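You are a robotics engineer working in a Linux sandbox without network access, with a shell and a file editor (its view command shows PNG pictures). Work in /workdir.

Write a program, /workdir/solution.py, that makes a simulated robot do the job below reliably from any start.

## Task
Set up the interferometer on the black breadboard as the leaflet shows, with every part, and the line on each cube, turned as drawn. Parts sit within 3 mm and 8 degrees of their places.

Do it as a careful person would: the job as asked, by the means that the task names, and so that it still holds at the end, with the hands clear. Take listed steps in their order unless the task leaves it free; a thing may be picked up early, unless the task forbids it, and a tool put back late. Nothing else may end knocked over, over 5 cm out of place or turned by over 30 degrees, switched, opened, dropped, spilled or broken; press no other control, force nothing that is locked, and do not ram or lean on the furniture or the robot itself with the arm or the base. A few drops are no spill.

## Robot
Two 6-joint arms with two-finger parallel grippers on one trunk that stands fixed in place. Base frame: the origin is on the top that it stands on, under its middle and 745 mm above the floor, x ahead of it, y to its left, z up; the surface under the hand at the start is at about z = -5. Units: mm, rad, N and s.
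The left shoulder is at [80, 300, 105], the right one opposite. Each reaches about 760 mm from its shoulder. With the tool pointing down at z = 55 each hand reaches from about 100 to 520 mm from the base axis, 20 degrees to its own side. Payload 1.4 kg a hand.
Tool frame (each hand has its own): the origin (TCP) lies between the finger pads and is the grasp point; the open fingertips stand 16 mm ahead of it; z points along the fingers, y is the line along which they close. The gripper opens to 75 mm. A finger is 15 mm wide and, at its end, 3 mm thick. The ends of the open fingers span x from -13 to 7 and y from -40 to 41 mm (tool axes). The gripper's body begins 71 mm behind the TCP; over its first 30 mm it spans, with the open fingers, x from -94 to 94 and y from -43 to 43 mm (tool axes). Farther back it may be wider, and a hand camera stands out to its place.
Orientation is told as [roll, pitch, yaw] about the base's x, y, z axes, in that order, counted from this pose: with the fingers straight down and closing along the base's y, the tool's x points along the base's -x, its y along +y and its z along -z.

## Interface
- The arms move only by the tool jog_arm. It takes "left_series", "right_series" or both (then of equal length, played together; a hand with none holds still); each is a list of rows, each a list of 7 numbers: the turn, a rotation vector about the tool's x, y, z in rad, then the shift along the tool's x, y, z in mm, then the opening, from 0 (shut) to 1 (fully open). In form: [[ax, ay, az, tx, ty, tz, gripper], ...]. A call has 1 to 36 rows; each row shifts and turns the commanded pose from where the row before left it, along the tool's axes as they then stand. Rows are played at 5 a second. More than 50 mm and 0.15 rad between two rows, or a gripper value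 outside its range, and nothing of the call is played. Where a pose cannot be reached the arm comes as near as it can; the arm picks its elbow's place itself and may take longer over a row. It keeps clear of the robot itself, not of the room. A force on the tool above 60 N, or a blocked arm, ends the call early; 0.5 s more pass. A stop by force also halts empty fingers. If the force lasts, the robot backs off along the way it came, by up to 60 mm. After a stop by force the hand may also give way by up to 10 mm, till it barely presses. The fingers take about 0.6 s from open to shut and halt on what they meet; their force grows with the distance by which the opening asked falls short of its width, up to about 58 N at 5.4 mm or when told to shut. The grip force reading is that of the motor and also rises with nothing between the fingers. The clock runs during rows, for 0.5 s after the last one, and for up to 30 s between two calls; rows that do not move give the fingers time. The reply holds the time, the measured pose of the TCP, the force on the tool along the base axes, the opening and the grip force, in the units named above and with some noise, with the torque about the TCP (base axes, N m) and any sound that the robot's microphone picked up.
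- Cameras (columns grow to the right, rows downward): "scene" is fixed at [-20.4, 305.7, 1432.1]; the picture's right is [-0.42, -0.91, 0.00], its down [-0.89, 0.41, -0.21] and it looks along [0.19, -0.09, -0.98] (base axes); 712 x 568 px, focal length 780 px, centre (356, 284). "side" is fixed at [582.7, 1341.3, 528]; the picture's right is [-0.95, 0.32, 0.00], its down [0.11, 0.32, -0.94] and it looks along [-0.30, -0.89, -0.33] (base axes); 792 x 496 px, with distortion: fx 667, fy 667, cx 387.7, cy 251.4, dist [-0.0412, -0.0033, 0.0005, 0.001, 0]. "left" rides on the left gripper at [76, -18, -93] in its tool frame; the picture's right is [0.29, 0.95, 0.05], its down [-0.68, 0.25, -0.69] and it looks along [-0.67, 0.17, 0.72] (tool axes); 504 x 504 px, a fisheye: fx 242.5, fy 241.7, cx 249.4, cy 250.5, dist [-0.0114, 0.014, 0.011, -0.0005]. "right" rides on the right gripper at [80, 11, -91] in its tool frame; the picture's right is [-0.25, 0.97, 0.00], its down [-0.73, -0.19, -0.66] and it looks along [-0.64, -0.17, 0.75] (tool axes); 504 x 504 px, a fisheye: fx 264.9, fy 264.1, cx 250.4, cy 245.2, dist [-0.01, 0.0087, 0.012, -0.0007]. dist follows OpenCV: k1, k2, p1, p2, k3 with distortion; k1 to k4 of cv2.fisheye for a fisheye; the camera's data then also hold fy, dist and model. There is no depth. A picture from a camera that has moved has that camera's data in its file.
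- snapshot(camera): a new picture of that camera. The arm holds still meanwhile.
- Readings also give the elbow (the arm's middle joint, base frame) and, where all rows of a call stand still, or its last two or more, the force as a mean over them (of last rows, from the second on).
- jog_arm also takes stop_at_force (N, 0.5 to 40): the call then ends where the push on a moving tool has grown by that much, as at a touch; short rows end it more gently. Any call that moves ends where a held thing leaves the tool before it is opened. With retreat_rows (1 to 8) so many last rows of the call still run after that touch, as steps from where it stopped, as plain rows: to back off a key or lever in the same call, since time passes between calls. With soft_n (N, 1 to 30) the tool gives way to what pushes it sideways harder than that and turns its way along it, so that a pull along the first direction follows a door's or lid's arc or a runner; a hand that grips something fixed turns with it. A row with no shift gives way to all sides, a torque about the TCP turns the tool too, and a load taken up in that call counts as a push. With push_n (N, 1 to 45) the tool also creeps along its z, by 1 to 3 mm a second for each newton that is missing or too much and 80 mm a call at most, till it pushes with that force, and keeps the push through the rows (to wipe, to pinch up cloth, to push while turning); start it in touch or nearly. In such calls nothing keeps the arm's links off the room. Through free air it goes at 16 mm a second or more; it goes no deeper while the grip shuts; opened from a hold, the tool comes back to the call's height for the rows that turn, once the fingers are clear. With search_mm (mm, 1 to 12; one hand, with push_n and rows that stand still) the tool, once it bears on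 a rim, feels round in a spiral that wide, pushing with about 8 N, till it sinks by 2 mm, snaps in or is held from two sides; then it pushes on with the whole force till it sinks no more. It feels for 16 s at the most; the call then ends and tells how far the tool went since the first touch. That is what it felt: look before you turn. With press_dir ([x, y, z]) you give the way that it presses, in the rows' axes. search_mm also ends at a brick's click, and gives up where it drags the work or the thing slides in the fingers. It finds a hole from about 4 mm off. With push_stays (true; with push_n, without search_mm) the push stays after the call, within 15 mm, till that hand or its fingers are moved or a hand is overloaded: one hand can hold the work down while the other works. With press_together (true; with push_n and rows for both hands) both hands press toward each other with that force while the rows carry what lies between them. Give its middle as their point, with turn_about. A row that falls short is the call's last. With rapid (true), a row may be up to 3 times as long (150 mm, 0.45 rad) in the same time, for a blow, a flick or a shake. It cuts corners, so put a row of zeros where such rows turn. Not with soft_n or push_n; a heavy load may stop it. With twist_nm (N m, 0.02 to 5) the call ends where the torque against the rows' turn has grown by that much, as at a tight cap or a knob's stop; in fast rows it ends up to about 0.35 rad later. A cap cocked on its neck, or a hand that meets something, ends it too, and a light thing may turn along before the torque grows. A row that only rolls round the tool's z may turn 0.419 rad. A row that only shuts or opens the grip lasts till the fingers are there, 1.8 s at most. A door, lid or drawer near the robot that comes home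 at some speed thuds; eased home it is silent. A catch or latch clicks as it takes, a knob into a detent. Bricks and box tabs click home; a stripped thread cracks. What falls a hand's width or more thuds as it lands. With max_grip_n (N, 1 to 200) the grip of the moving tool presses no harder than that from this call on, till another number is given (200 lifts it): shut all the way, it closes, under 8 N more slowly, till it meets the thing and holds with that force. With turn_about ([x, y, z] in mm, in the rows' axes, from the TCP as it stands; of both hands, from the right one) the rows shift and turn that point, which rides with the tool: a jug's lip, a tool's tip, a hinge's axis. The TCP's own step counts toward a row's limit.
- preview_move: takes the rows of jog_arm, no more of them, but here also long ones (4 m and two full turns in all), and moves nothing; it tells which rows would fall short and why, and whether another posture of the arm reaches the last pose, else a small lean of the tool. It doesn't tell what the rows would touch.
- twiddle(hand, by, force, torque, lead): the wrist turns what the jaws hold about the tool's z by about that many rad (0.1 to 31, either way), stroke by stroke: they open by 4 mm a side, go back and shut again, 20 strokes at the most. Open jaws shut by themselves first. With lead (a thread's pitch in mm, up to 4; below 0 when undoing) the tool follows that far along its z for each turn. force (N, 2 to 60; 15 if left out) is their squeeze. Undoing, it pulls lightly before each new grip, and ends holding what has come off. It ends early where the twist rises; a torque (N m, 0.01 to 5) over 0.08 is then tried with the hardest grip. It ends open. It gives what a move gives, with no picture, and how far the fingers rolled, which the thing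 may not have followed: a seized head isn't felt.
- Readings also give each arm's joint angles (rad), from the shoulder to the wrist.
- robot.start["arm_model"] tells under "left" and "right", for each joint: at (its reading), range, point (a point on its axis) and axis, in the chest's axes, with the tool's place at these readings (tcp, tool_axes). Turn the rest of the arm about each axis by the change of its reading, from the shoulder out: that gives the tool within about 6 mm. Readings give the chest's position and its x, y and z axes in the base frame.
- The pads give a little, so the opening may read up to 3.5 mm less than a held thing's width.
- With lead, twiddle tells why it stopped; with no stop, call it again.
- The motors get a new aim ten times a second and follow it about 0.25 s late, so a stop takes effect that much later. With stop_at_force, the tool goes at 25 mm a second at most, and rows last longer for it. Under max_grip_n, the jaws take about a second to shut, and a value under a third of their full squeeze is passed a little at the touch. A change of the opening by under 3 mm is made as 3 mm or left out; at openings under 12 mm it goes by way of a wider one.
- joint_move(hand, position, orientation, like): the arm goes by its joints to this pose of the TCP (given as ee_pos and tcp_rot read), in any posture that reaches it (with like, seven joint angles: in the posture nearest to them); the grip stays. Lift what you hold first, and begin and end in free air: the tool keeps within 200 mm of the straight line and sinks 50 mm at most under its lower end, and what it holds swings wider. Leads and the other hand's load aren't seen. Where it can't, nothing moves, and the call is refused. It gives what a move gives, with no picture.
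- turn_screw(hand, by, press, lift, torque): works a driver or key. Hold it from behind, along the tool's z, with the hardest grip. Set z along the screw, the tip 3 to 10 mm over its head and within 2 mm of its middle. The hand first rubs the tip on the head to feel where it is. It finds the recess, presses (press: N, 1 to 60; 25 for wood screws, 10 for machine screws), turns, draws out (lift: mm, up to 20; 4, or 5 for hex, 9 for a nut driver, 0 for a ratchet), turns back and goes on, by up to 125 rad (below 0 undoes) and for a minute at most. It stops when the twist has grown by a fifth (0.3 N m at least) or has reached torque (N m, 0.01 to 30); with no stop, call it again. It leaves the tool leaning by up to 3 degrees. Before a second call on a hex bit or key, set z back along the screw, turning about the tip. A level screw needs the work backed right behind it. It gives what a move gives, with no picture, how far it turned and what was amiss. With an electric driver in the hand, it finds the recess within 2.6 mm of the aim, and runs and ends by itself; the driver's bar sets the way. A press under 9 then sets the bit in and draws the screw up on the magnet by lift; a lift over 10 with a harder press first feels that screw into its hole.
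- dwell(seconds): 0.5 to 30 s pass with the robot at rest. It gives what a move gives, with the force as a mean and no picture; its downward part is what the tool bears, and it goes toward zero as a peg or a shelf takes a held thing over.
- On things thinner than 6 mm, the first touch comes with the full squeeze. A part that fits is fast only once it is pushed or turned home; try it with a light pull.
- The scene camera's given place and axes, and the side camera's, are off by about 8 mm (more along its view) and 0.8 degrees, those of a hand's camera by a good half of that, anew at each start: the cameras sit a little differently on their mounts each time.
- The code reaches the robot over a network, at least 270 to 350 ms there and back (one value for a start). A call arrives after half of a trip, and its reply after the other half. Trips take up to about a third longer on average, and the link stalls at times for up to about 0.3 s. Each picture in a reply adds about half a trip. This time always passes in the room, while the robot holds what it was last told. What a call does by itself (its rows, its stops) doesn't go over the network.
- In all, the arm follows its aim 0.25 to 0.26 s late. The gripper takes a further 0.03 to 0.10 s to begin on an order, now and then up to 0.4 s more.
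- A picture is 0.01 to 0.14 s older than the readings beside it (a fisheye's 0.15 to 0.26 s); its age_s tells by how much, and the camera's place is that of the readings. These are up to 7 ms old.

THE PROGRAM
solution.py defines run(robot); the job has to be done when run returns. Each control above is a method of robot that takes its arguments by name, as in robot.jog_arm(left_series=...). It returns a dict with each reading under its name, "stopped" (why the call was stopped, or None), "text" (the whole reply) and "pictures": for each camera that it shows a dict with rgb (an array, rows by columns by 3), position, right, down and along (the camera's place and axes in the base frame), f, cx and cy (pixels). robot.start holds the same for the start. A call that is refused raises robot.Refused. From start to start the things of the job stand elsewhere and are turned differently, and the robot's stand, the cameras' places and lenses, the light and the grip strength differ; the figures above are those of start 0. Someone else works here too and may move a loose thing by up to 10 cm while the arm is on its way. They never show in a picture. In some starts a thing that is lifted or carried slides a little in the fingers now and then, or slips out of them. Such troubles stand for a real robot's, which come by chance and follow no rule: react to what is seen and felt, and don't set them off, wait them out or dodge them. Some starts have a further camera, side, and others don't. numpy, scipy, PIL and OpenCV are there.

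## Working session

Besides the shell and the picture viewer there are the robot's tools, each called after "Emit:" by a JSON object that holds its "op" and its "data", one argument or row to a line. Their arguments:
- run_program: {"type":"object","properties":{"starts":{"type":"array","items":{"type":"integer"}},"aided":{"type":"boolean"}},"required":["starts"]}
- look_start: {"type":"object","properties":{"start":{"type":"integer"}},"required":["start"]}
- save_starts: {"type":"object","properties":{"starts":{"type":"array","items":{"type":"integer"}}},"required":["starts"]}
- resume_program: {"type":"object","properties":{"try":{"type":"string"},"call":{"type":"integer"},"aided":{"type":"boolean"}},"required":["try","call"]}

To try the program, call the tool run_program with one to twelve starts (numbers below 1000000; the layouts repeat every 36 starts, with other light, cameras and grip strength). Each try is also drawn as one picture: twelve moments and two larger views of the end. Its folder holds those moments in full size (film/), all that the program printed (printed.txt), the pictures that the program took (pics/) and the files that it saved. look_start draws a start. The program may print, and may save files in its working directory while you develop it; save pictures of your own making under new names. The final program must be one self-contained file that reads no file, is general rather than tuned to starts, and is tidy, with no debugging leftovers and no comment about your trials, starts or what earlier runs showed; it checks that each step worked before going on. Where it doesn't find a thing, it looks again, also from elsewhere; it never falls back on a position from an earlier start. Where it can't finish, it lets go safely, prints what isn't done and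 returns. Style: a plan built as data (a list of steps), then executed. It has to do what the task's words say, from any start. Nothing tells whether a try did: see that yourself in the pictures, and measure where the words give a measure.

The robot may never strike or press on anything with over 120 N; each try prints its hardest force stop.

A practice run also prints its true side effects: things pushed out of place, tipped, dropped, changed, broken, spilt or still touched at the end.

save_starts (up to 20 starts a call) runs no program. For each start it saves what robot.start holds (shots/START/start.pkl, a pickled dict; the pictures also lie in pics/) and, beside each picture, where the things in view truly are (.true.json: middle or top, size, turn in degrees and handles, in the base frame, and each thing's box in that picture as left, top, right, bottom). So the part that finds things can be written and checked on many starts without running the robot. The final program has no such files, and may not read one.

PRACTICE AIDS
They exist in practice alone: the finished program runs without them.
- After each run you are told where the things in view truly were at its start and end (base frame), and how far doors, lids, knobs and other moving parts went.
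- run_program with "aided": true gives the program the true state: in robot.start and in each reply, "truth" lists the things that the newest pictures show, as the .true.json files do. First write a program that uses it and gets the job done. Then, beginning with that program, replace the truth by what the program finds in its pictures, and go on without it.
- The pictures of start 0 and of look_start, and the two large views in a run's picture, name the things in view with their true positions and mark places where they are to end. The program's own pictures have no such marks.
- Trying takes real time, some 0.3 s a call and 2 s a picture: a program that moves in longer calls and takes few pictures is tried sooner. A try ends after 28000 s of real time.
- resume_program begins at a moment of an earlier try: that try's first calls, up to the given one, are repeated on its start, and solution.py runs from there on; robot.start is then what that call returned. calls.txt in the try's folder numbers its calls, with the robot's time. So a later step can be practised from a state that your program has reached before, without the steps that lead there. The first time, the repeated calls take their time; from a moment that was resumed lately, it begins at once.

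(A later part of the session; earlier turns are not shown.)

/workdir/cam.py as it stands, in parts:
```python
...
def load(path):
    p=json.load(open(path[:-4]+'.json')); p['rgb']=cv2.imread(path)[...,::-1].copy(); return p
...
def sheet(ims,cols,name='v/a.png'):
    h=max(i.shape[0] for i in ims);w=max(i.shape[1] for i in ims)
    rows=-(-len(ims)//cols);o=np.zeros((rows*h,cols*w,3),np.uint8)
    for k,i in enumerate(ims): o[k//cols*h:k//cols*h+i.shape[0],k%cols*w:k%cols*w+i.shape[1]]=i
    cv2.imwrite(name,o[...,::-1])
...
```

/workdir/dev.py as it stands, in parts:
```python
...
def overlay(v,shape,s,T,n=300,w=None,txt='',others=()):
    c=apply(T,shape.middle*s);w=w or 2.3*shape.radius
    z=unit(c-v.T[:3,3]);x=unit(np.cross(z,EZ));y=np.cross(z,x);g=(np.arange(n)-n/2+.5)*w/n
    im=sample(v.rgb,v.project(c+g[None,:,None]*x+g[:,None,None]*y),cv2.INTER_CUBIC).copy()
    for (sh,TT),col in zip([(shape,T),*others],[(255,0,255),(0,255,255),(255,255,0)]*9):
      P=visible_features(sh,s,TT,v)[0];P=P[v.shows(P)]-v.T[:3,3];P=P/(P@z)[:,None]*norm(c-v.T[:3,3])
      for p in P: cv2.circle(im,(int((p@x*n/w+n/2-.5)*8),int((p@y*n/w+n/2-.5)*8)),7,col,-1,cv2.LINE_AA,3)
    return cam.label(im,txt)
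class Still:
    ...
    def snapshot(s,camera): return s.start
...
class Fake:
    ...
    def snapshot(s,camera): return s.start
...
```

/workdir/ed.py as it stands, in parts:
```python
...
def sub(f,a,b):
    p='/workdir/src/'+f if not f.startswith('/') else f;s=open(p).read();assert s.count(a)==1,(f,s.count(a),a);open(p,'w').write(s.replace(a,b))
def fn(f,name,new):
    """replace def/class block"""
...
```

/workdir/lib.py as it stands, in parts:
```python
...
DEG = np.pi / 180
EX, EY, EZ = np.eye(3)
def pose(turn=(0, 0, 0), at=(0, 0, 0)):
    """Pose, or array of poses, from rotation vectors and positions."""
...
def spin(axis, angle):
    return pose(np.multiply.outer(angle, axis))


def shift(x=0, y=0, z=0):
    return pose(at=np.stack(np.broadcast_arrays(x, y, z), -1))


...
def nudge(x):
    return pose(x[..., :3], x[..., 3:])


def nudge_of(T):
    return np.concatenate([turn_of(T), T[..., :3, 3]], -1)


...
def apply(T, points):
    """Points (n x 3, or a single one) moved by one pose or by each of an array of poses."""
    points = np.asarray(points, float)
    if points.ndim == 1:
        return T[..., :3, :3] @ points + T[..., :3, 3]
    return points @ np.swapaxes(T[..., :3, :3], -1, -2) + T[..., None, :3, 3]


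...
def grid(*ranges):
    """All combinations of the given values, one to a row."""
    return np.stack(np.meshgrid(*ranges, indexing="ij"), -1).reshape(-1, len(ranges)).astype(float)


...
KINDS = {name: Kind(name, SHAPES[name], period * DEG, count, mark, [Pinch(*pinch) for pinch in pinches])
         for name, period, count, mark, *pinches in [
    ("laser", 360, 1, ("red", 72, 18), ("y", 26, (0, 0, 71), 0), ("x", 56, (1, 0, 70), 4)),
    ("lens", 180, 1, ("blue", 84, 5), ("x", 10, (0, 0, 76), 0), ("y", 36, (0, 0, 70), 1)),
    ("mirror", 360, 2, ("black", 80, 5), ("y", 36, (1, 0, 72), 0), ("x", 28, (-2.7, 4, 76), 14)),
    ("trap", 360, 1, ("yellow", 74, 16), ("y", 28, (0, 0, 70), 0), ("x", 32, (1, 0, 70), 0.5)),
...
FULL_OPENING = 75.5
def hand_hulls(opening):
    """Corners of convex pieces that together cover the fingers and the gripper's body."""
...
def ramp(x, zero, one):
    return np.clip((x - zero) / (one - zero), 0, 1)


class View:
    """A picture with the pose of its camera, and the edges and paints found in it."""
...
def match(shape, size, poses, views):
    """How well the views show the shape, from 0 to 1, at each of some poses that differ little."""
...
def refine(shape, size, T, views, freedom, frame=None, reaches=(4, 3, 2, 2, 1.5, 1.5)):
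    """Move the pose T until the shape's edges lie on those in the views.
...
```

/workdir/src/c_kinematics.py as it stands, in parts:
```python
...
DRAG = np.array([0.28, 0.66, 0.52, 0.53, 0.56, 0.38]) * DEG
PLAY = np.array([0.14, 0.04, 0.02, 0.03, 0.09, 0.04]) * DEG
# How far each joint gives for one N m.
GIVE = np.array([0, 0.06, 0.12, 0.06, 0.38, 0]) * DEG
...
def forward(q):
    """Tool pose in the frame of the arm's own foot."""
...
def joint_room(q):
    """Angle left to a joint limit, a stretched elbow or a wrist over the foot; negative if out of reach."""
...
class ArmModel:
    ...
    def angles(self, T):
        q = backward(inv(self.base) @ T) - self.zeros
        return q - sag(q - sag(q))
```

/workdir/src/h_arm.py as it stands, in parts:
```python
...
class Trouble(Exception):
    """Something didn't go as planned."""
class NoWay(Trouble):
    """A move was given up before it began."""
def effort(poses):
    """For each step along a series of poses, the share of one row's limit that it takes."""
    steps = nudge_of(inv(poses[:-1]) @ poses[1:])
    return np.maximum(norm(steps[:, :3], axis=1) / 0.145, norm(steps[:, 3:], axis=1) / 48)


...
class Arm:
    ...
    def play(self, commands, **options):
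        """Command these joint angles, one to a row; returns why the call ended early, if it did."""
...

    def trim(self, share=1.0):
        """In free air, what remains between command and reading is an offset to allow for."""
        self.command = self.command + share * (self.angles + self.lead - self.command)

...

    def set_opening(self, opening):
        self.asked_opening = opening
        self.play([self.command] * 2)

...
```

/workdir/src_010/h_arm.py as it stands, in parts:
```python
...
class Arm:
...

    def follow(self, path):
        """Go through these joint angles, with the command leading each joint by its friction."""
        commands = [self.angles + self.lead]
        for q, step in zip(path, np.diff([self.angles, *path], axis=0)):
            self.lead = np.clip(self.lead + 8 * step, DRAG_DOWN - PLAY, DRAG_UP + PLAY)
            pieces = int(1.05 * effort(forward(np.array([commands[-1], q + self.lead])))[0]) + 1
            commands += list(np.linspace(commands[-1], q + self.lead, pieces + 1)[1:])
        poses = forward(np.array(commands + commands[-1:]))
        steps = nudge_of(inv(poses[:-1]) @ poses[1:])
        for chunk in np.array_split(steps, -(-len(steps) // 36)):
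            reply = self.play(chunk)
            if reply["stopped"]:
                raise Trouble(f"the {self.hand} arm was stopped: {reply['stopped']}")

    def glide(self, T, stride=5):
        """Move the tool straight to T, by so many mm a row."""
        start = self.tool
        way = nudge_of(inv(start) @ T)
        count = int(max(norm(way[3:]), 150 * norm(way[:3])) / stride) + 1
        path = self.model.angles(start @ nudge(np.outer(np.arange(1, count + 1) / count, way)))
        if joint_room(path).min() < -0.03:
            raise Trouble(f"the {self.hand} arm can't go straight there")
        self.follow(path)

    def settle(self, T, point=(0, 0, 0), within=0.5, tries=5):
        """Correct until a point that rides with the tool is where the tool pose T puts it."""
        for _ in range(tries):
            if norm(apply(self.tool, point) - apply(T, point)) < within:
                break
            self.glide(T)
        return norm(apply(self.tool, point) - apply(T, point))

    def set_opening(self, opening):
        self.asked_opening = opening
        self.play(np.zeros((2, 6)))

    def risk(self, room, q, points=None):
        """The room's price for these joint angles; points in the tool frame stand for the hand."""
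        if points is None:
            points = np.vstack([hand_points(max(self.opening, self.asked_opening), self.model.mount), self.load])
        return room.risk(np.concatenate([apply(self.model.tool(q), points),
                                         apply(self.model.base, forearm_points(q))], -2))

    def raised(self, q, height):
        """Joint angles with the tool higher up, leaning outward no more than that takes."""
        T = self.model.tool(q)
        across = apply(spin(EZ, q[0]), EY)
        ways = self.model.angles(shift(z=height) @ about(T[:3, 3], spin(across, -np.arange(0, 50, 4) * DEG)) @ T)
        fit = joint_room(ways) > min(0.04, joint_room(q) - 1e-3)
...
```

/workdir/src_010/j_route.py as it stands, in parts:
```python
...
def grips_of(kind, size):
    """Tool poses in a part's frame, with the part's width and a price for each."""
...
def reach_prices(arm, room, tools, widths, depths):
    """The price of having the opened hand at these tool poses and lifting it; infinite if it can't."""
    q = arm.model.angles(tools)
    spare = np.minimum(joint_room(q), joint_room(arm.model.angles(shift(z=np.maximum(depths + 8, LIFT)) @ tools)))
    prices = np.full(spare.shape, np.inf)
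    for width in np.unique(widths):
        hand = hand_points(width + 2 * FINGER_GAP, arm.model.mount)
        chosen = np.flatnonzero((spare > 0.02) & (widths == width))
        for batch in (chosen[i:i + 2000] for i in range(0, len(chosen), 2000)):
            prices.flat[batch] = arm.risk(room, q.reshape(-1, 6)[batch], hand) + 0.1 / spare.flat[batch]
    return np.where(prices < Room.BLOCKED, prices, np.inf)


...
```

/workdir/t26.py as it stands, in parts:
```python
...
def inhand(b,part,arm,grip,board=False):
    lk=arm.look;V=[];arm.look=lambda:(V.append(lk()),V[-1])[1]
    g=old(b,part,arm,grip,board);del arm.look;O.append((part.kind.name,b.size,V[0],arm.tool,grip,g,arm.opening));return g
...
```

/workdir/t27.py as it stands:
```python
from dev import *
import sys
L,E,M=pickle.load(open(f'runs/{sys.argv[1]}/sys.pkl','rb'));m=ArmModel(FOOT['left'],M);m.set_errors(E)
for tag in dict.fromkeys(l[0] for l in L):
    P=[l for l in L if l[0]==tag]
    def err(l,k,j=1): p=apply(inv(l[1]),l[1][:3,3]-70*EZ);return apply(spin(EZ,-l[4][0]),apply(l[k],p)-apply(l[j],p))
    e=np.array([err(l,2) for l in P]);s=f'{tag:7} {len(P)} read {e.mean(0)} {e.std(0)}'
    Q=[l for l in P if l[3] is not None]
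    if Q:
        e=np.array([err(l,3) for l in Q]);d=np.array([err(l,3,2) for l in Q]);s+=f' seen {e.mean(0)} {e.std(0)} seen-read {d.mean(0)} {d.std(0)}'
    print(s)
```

Emit:
{"op": "resume_program", "data": {
  "try": "010_start0",
  "call": 110,
  "aided": true
}}

```text
start 0: the program ran to its end; ended at 865 s after 278 calls; force stops 0; side effects: none; picture: runs/014_start0/film.png
truly, at the start (base frame, mm): diode laser middle [268.0, 536.0, 36.0], turned 94.0 degrees; expander lens middle [470.0, 130.0, 37.0], turned -161.0 degrees; cube platform middle [497.0, -151.0, 26.0], turned 132.0 degrees; cube platform middle [284.0, -136.0, 26.0], turned -161.0 degrees; steering mirror middle [167.0, 180.0, 37.0], turned 60.0 degrees; steering mirror middle [306.0, -189.0, 37.0], turned -80.0 degrees; phase plate holder middle [492.0, 46.0, 25.0], turned -45.0 degrees; fringe screen middle [388.0, 422.0, 44.0], turned 23.0 degrees; beam trap middle [453.0, 194.0, 36.0], turned 28.0 degrees; beam splitter cube middle [487.0, -21.0, 7.0], turned 43.0 degrees; beam splitter cube middle [78.0, -156.0, 7.0], turned -151.0 degrees; phase plate middle [474.0, 304.0, 22.0], turned -128.0 degrees; objective cell middle [400.0, -350.0, 4.0], turned -133.0 degrees; phase plate stand middle [474.0, 304.0, 3.0], turned 52.0 degrees; target cell middle [313.0, -263.0, 4.0], turned -77.0 degrees; post stand middle [388.0, 422.0, 9.0], turned -83.0 degrees
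truly, at the end (base frame, mm): diode laser middle [268.0, 536.0, 36.0], turned 94.0 degrees; expander lens middle [470.0, 130.0, 37.0], turned -161.0 degrees; cube platform middle [497.0, -151.0, 26.0], turned 132.0 degrees; cube platform middle [284.0, -136.0, 26.0], turned -161.0 degrees; steering mirror middle [167.0, 180.0, 37.0], turned 60.0 degrees; steering mirror middle [306.0, -189.0, 37.0], turned -80.0 degrees; phase plate holder middle [492.0, 46.0, 25.0], turned -45.0 degrees; fringe screen middle [388.0, 422.0, 44.0], turned 23.0 degrees; beam trap middle [453.0, 194.0, 36.0], turned 28.0 degrees; beam splitter cube middle [487.0, -21.0, 7.0], turned 43.0 degrees; beam splitter cube middle [78.0, -156.0, 7.0], turned -151.0 degrees; phase plate middle [474.0, 304.0, 22.0], turned -128.0 degrees; post stand middle [334.0, -64.0, 9.0], turned -76.0 degrees; phase plate stand middle [474.0, 304.0, 3.0], turned 52.0 degrees; post stand middle [388.0, 422.0, 9.0], turned -83.0 degrees; cage rod middle [197.0, -411.0, 61.0], turned -113.0 degrees
{'stopped': None, 'text': 'every row is in reach', 'every row is in reach': '', 'truth': [{'name': 'diode laser', 'centre': [268.0, 536.0, 36.0], 'size': [54.0, 25.0, 81.0], 'yaw': 94.0, 'tilt': 0, 'foot_top_z': [-5.0, 77.0]}, {'name': 'expander lens', 'centre': [470.0, 130.0, 37.0], 'size': [34.0, 12.0, 84.0], 'yaw': -161.0, 'tilt': 0, 'foot_top_z': [-5.0, 80.0]}, {'name': 'cube platform', 'centre': [497.0, -151.0, 26.0], 'size': [33.0, 33.0, 61.0], 'yaw': 132.0, 'tilt': 0, 'foot_top_z': [-5.0, 56.0]}, {'name': 'cube platform', 'centre': [284.0, -136.0, 26.0], 'size': [33.0, 33.0, 61.0], 'yaw': -161.0, 'tilt': 0, 'foot_top_z': [-5.0, 56.0]}, {'name': 'steering mirror', 'centre': [167.0, 180.0, 37.0], 'size': [34.0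, 27.0, 84.0], 'yaw': 60.0, 'tilt': 0, 'foot_top_z': [-5.0, 80.0]}, {'name': 'steering mirror', 'centre': [306.0, -189.0, 37.0], 'size': [34.0, 27.0, 84.0], 'yaw': -80.0, 'tilt': 0, 'foot_top_z': [-5.0, 80.0]}, {'name': 'phase plate holder', 'centre': [492.0, 46.0, 25.0], 'size': [43.0, 14.0, 58.0], 'yaw': -45.0, 'tilt': 0, 'foot_top_z': [-5.0, 54.0]}, {'name': 'fringe screen', 'centre': [388.0, 422.0, 44.0], 'size': [46.0, 12.0, 90.0], 'yaw': 23.0, 'tilt': 0, 'foot_top_z': [-1.0, 89.0]}, {'name': 'beam trap', 'centre': [453.0, 194.0, 36.0], 'size': [28.0, 31.0, 81.0], 'yaw': 28.0, 'tilt': 0, 'foot_top_z': [-5.0, 76.0]}, {'name': 'beam splitter cube', 'centre': [487.0, -21.0, 7.0], 'size': [24.0, 24.0, 24.0], 'yaw': 43.0, 'tilt': 0, 'foot_top_z': [-5.0, 20.0]}, {'name': 'beam splitter cube', 'centre': [78.0, -156.0, 7.0], 'size': [24.0, 24.0, 24.0], 'yaw': -151.0, 'tilt': 0, 'foot_top_z': [-5.0, 20.0]}, {'name': 'phase plate', 'centre': [474.0, 304.0, 22.0], 'size': [34.0, 6.0, 44.0], 'yaw': -128.0, 'tilt': 0, 'foot_top_z': [0.0, 44.0]}, {'name': 'cage rod', 'centre': [197.0, -411.0, 61.0], 'size': [6.0, 6.0, 123.0], 'yaw': -113.0, 'tilt': 2, 'foot_top_z': [-1.0, 122.0]}, {'name': 'cage rod', 'centre': [236.0, -428.0, 61.0], 'size': [6.0, 6.0, 123.0], 'yaw': -113.0, 'tilt': 2, 'foot_top_z': [-1.0, 122.0]}, {'name': 'lamp puck', 'centre': [187.0, -268.0, 11.0], 'size': [25.0, 25.0, 31.0], 'yaw': -132.0, 'tilt': 0, 'foot_top_z': [-5.0, 27.0]}, {'name': 'cage plate', 'centre': [182.0, -708.0, 1.0], 'size': [51.0, 51.0, 11.0], 'yaw': -91.0, 'tilt': 0, 'foot_top_z': [-5.0, 7.0]}], 'pictures': {}}
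```

```bash
cd /workdir && python3 t27.py 014_start0
```

```text
lead    12 read [0.57 0.01 1.36] [0.64 0.75 0.8 ] seen [ 0.34 -0.04  1.2 ] [0.67 0.8  0.94] seen-read [-0.23 -0.05 -0.16] [0.17 0.23 0.26]
S1      12 read [0.37 0.05 0.58] [0.84 0.53 0.8 ] seen [0.21 0.   0.35] [0.83 0.54 0.81] seen-read [-0.16 -0.05 -0.23] [0.17 0.39 0.29]
S1_1    12 read [ 0.13 -0.02 -0.13] [0.81 0.51 0.69]
S1_2    12 read [ 0.1   0.13 -0.11] [0.6  0.48 0.56] seen [-0.08  0.25 -0.33] [0.68 0.55 0.59] seen-read [-0.18  0.12 -0.22] [0.22 0.43 0.29]
S1down  12 read [-0.    0.21  0.62] [0.52 0.61 0.92]
S2      12 read [-0.03 -0.16  0.07] [0.7  0.78 0.38] seen [-0.23 -0.09 -0.21] [0.7  0.91 0.42] seen-read [-0.2   0.08 -0.28] [0.16 0.41 0.25]
S2_1    12 read [0.47 0.2  0.29] [0.57 0.45 0.51]
S2_2    12 read [0.43 0.1  0.05] [0.8  0.45 0.49] seen [ 0.21  0.19 -0.24] [0.72 0.63 0.53] seen-read [-0.22  0.1  -0.28] [0.21 0.28 0.22]
S2down  12 read [0.21 0.06 0.45] [0.4  0.44 0.67]
```

```bash
cd /workdir
python3 - <<'EOF'
from ed import *
fn('h_arm.py','follow','''
    def follow(self, path):
        """Go through these joint angles, with the command leading each moving joint by its friction."""
        steps = np.diff([self.angles, *path], axis=0)
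        limit = (DRAG + PLAY) * (np.abs(steps).sum(0) > LEAST_TURN)
        commands, self.lead = [self.command], self.command - self.angles
        for q, step in zip(path, steps):
            self.lead = np.clip(self.lead + 2 * limit * step / LEAST_TURN, -limit, limit)
            pieces = int(1.05 * effort(forward(np.array([commands[-1], q + self.lead])))[0]) + 1
            commands += list(np.linspace(commands[-1], q + self.lead, pieces + 1)[1:])
        commands = np.array(commands[1:] + commands[-1:])
        for chunk in np.array_split(commands, -(-len(commands) // 36)):
            ended = self.play(chunk)
            if ended:
                raise Trouble(f"the {self.hand} arm was stopped: {ended}")
''')
fn('h_arm.py','glide','''
    def glide(self, T, stride=5):
        """Move the tool straight to T, by so many mm a row."""
        self.follow(self.straight(self.tool, T, stride))

    def straight(self, start, end, stride):
        way = nudge_of(inv(start) @ end)
        count = int(max(norm(way[3:]), 150 * norm(way[:3])) / stride) + 1
        path = self.model.angles(start @ nudge(np.outer(np.arange(1, count + 1) / count, way)))
        if joint_room(path).min() < -0.03:
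            raise NoWay(f"the {self.hand} arm can't go straight there")
        return path

    def bringing(self, point, target):
        """The tool pose that brings a point of the tool to the target without turning the wrist sideways."""
        now, then = apply(inv(self.model.base), [apply(self.tool, point), target])
        swing = spin(EZ, np.arctan2(then[1], then[0]) - np.arctan2(now[1], now[0]))
        T = self.model.base @ swing @ inv(self.model.base) @ self.tool
        return pose(at=target - apply(T, point)) @ T

    def come_down(self, point, target, within):
        """Lower a point of the tool to the target, again and again until it arrives near enough."""
        for attempt in range(8):
            T = self.bringing(point, target)
            above = shift(z=9) @ T
            self.follow([*self.straight(self.tool, above, 5), *self.straight(above, T, 2)])
            self.trim(0.7)
            if norm((apply(self.tool, point) - target)[:2]) < within + 0.06 * attempt:
                return

    def relax(self):
        """Stop pressing on whatever the tool touches."""
        self.play(np.linspace(self.command, self.motors, 4)[1:])
''')
sub('h_arm.py','def trim(self, share=1.0)','def trim(self, share)')
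fn('h_arm.py','set_opening','''
    def set_opening(self, opening, **options):
        self.asked_opening = min(opening, FULL_OPENING)
        self.play([self.command] * 3, **options)
''')
fn('h_arm.py','view','''
    def view(self, picture, holding=False):
        """The picture with the hand masked out; if holding, only where it may hide the held part."""
        hulls, aside = hand_hulls(self.opening), self.model.mount[1, 3]
        if holding:
            hulls = [hull for hull in hulls if 0 < np.min(hull[:, 1] / aside) < 1]
        return View(picture, self.tool @ self.model.mount, [apply(inv(self.model.mount), hull) for hull in hulls])
''')
fn('h_arm.py','look','''
    def look(self, holding=False):
        return self.view(self.robot.snapshot(camera=self.hand)["pictures"][self.hand], holding)
''')
sub('c_kinematics.py','''# How far each joint gives for''','''# A joint that has less far to go is left where it is.
LEAST_TURN = np.array([0.03, 0.15, 0.15, 0.15, 0.15, 0.15]) * DEG
# How far each joint gives for''')
s=open('src/g_search.py').read().rstrip('\n')+'''


def fit_held(kind, size, view, T, pads):
    """Pose of a part that was at T between the pads, where it may have slid and swung since."""
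    slides = grid([0], np.arange(-8, 9) * 2.5 * DEG, [0], np.arange(-9, 10, 1.5), (-1, 0, 1), np.arange(-6, 13, 1.5))
    poses = pads @ nudge(slides) @ inv(pads) @ T
    corners = size * grid(*np.c_[kind.shape.low, kind.shape.high])

    def moved(a, b):
        return norm(apply(a, corners) - apply(b, corners), axis=-1).mean(-1)

    def merits(poses):
        return match(kind.shape, size, poses, [view]) * (1 - 0.2 * ramp(moved(poses, T), 1, 10))

    scores, starts = merits(poses), [T]
    for _ in range(6):
        starts.append(poses[scores.argmax()])
        scores[moved(poses, starts[-1]) < 2.5] = 0
    fits = np.array([refine(kind.shape, size, start, [view], (0.012, 0.04, 0.012, 1, 0.6, 1), pads, (3, 2, 1.5, 1.5))
                     for start in starts])
    return max(fits, key=lambda fit: merits(fit)[0])


'''
open('src/g_search.py','w').write(s)
sub('j_route.py','(spare > 0.02)','(spare > 0.03)')
EOF
./build.sh; cat > t28.py <<'EOF'
from dev import *
def show(T): x=nudge_of(T);return np.r_[x[:3]/DEG,x[3:]]
O=pickle.load(open('b/inhand.pkl','rb'));ims=[]
for i in (0,1,2,6,7,10,11,12,15):
    k,s,v,T,g0,g,op=O[i];mount=inv(T)@v.T
    pic=dict(rgb=v.rgb,model='fisheye',f=v.lens.focal[0],fy=v.lens.focal[1],cx=v.lens.centre[0],cy=v.lens.centre[1],dist=v.lens.dist)
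    v=View(pic,v.T,[apply(inv(mount),h) for h in hand_hulls(op) if 0<np.min(h[:,1]/mount[1,3])<1])
    if i in (0,6,10,15):
        G=grips_of(KINDS[k],s)[0];D=nudge_of(shift(z=-8)@g0@G@shift(z=8));j=norm(D[:,:3],axis=1).argmin()
        gp=shift(z=8)@nudge(D[j]*[0,1,0,1,0,1])@shift(z=-8)@inv(G[j])
    t=time.time();F=fit_held(KINDS[k],s,v,T@gp,T@shift(z=8));g=inv(T)@F
    print(i,match(KINDS[k].shape,s,F,[v]),show(shift(z=-8)@g@inv(gp)@shift(z=8)),(g-gp)[:3,3],round(time.time()-t,1));gp=g
    ims.append(overlay(v,KINDS[k].shape,s,F,330,txt=i))
cam.sheet(ims,3)
EOF
python3 t28.py
```

```text
0 [0.15] [ 0.62 -0.19 -0.31  0.81  0.02 -0.2 ] [ 0.65 -0.65 -0.11] 0.2
1 [0.16] [ 0.79 -0.2  -0.4   0.09 -0.03  0.09] [-0.08 -0.89  0.18] 0.3
2 [0.54] [ 1.13 -0.73 -0.64  0.04  0.06 -0.26] [-0.59 -1.22  0.07] 0.2
6 [0.4] [-0.2  -0.34  0.08  0.17  0.06 -0.01] [-0.14  0.27  0.11] 0.2
7 [0.61] [ 0.42 -0.01 -0.07  0.05  0.   -0.18] [ 0.04 -0.4  -0.18] 0.2
10 [0.65] [-0.5   4.21  0.26  1.22 -0.57  1.61] [ 4.14 -0.05 -1.07] 0.2
11 [0.63] [ 0.26  1.62 -0.   -0.31  0.09  1.73] [ 0.81 -0.09  0.6 ] 0.2
12 [0.6] [ 0.19  0.13 -0.17  2.89 -0.06  4.47] [ 2.98 -0.31  4.38] 0.2
15 [0.59] [ 0.46 -1.07 -0.25  0.08 -0.24 -0.26] [-1.22 -0.8  -0.29] 0.3
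```

View /workdir/v/a.png

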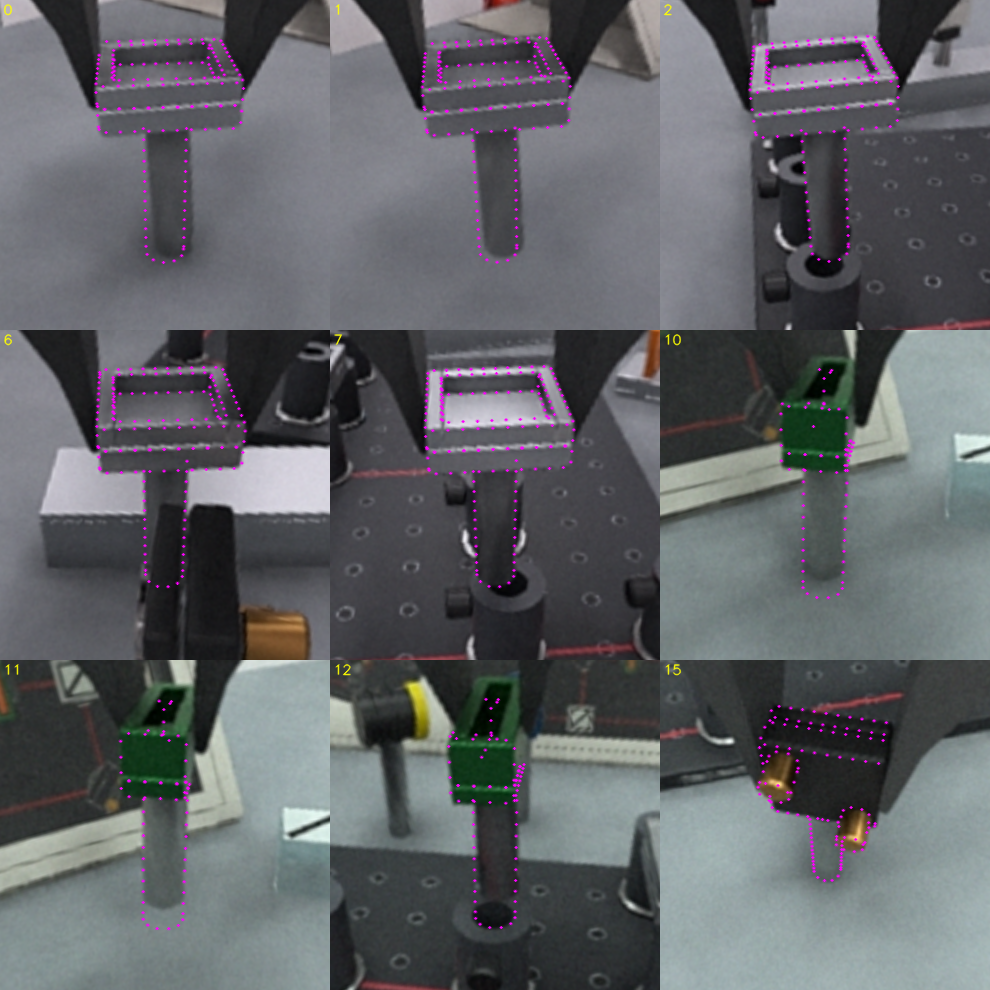

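```bash
cd /workdir && cat > t29.py <<'EOF'
from dev import *
def show(T): x=nudge_of(T);return np.r_[x[:3]/DEG,x[3:]]
O=pickle.load(open('b/inhand.pkl','rb'));ims=[]
for i,i0 in ((1,0),(11,10)):
    k,s,v,T,_,g,op=O[i];mount=inv(T)@v.T;g0=O[i0][4]
    pic=dict(rgb=v.rgb,model='fisheye',f=v.lens.focal[0],fy=v.lens.focal[1],cx=v.lens.centre[0],cy=v.lens.centre[1],dist=v.lens.dist)
    v=View(pic,v.T);sh=KINDS[k].shape
    G=grips_of(KINDS[k],s)[0];D=nudge_of(shift(z=-8)@g0@G@shift(z=8));j=norm(D[:,:3],axis=1).argmin();print(show(nudge(D[j])))
    gp=shift(z=8)@nudge(D[j]*[0,1,0,1,0,1])@shift(z=-8)@inv(G[j])
    F=T@gp;ims.append(overlay(v,sh,s,F,600,txt=i))
    F=refine(sh,s,F,[v],(.1,.1,.1,3,3,3),T@shift(z=8),(3,3,2,2,1.5,1.5,1.5,1.2));print(show(shift(z=-8)@inv(T)@F@inv(gp)@shift(z=8)))
    ims.append(overlay(v,sh,s,F,600,txt=i))
cam.sheet(ims,2)
EOF
python3 t29.py
```

```text
[ 0.68  0.22 -0.25  1.96 -4.15  0.3 ]
[ 3.36 -0.95 -1.54  0.73  0.01  0.24]
[ 0.04  0.73 -0.18  4.13  0.88 -0.24]
[-1.07 -1.69  0.01 -0.83 -0.07  0.84]
```

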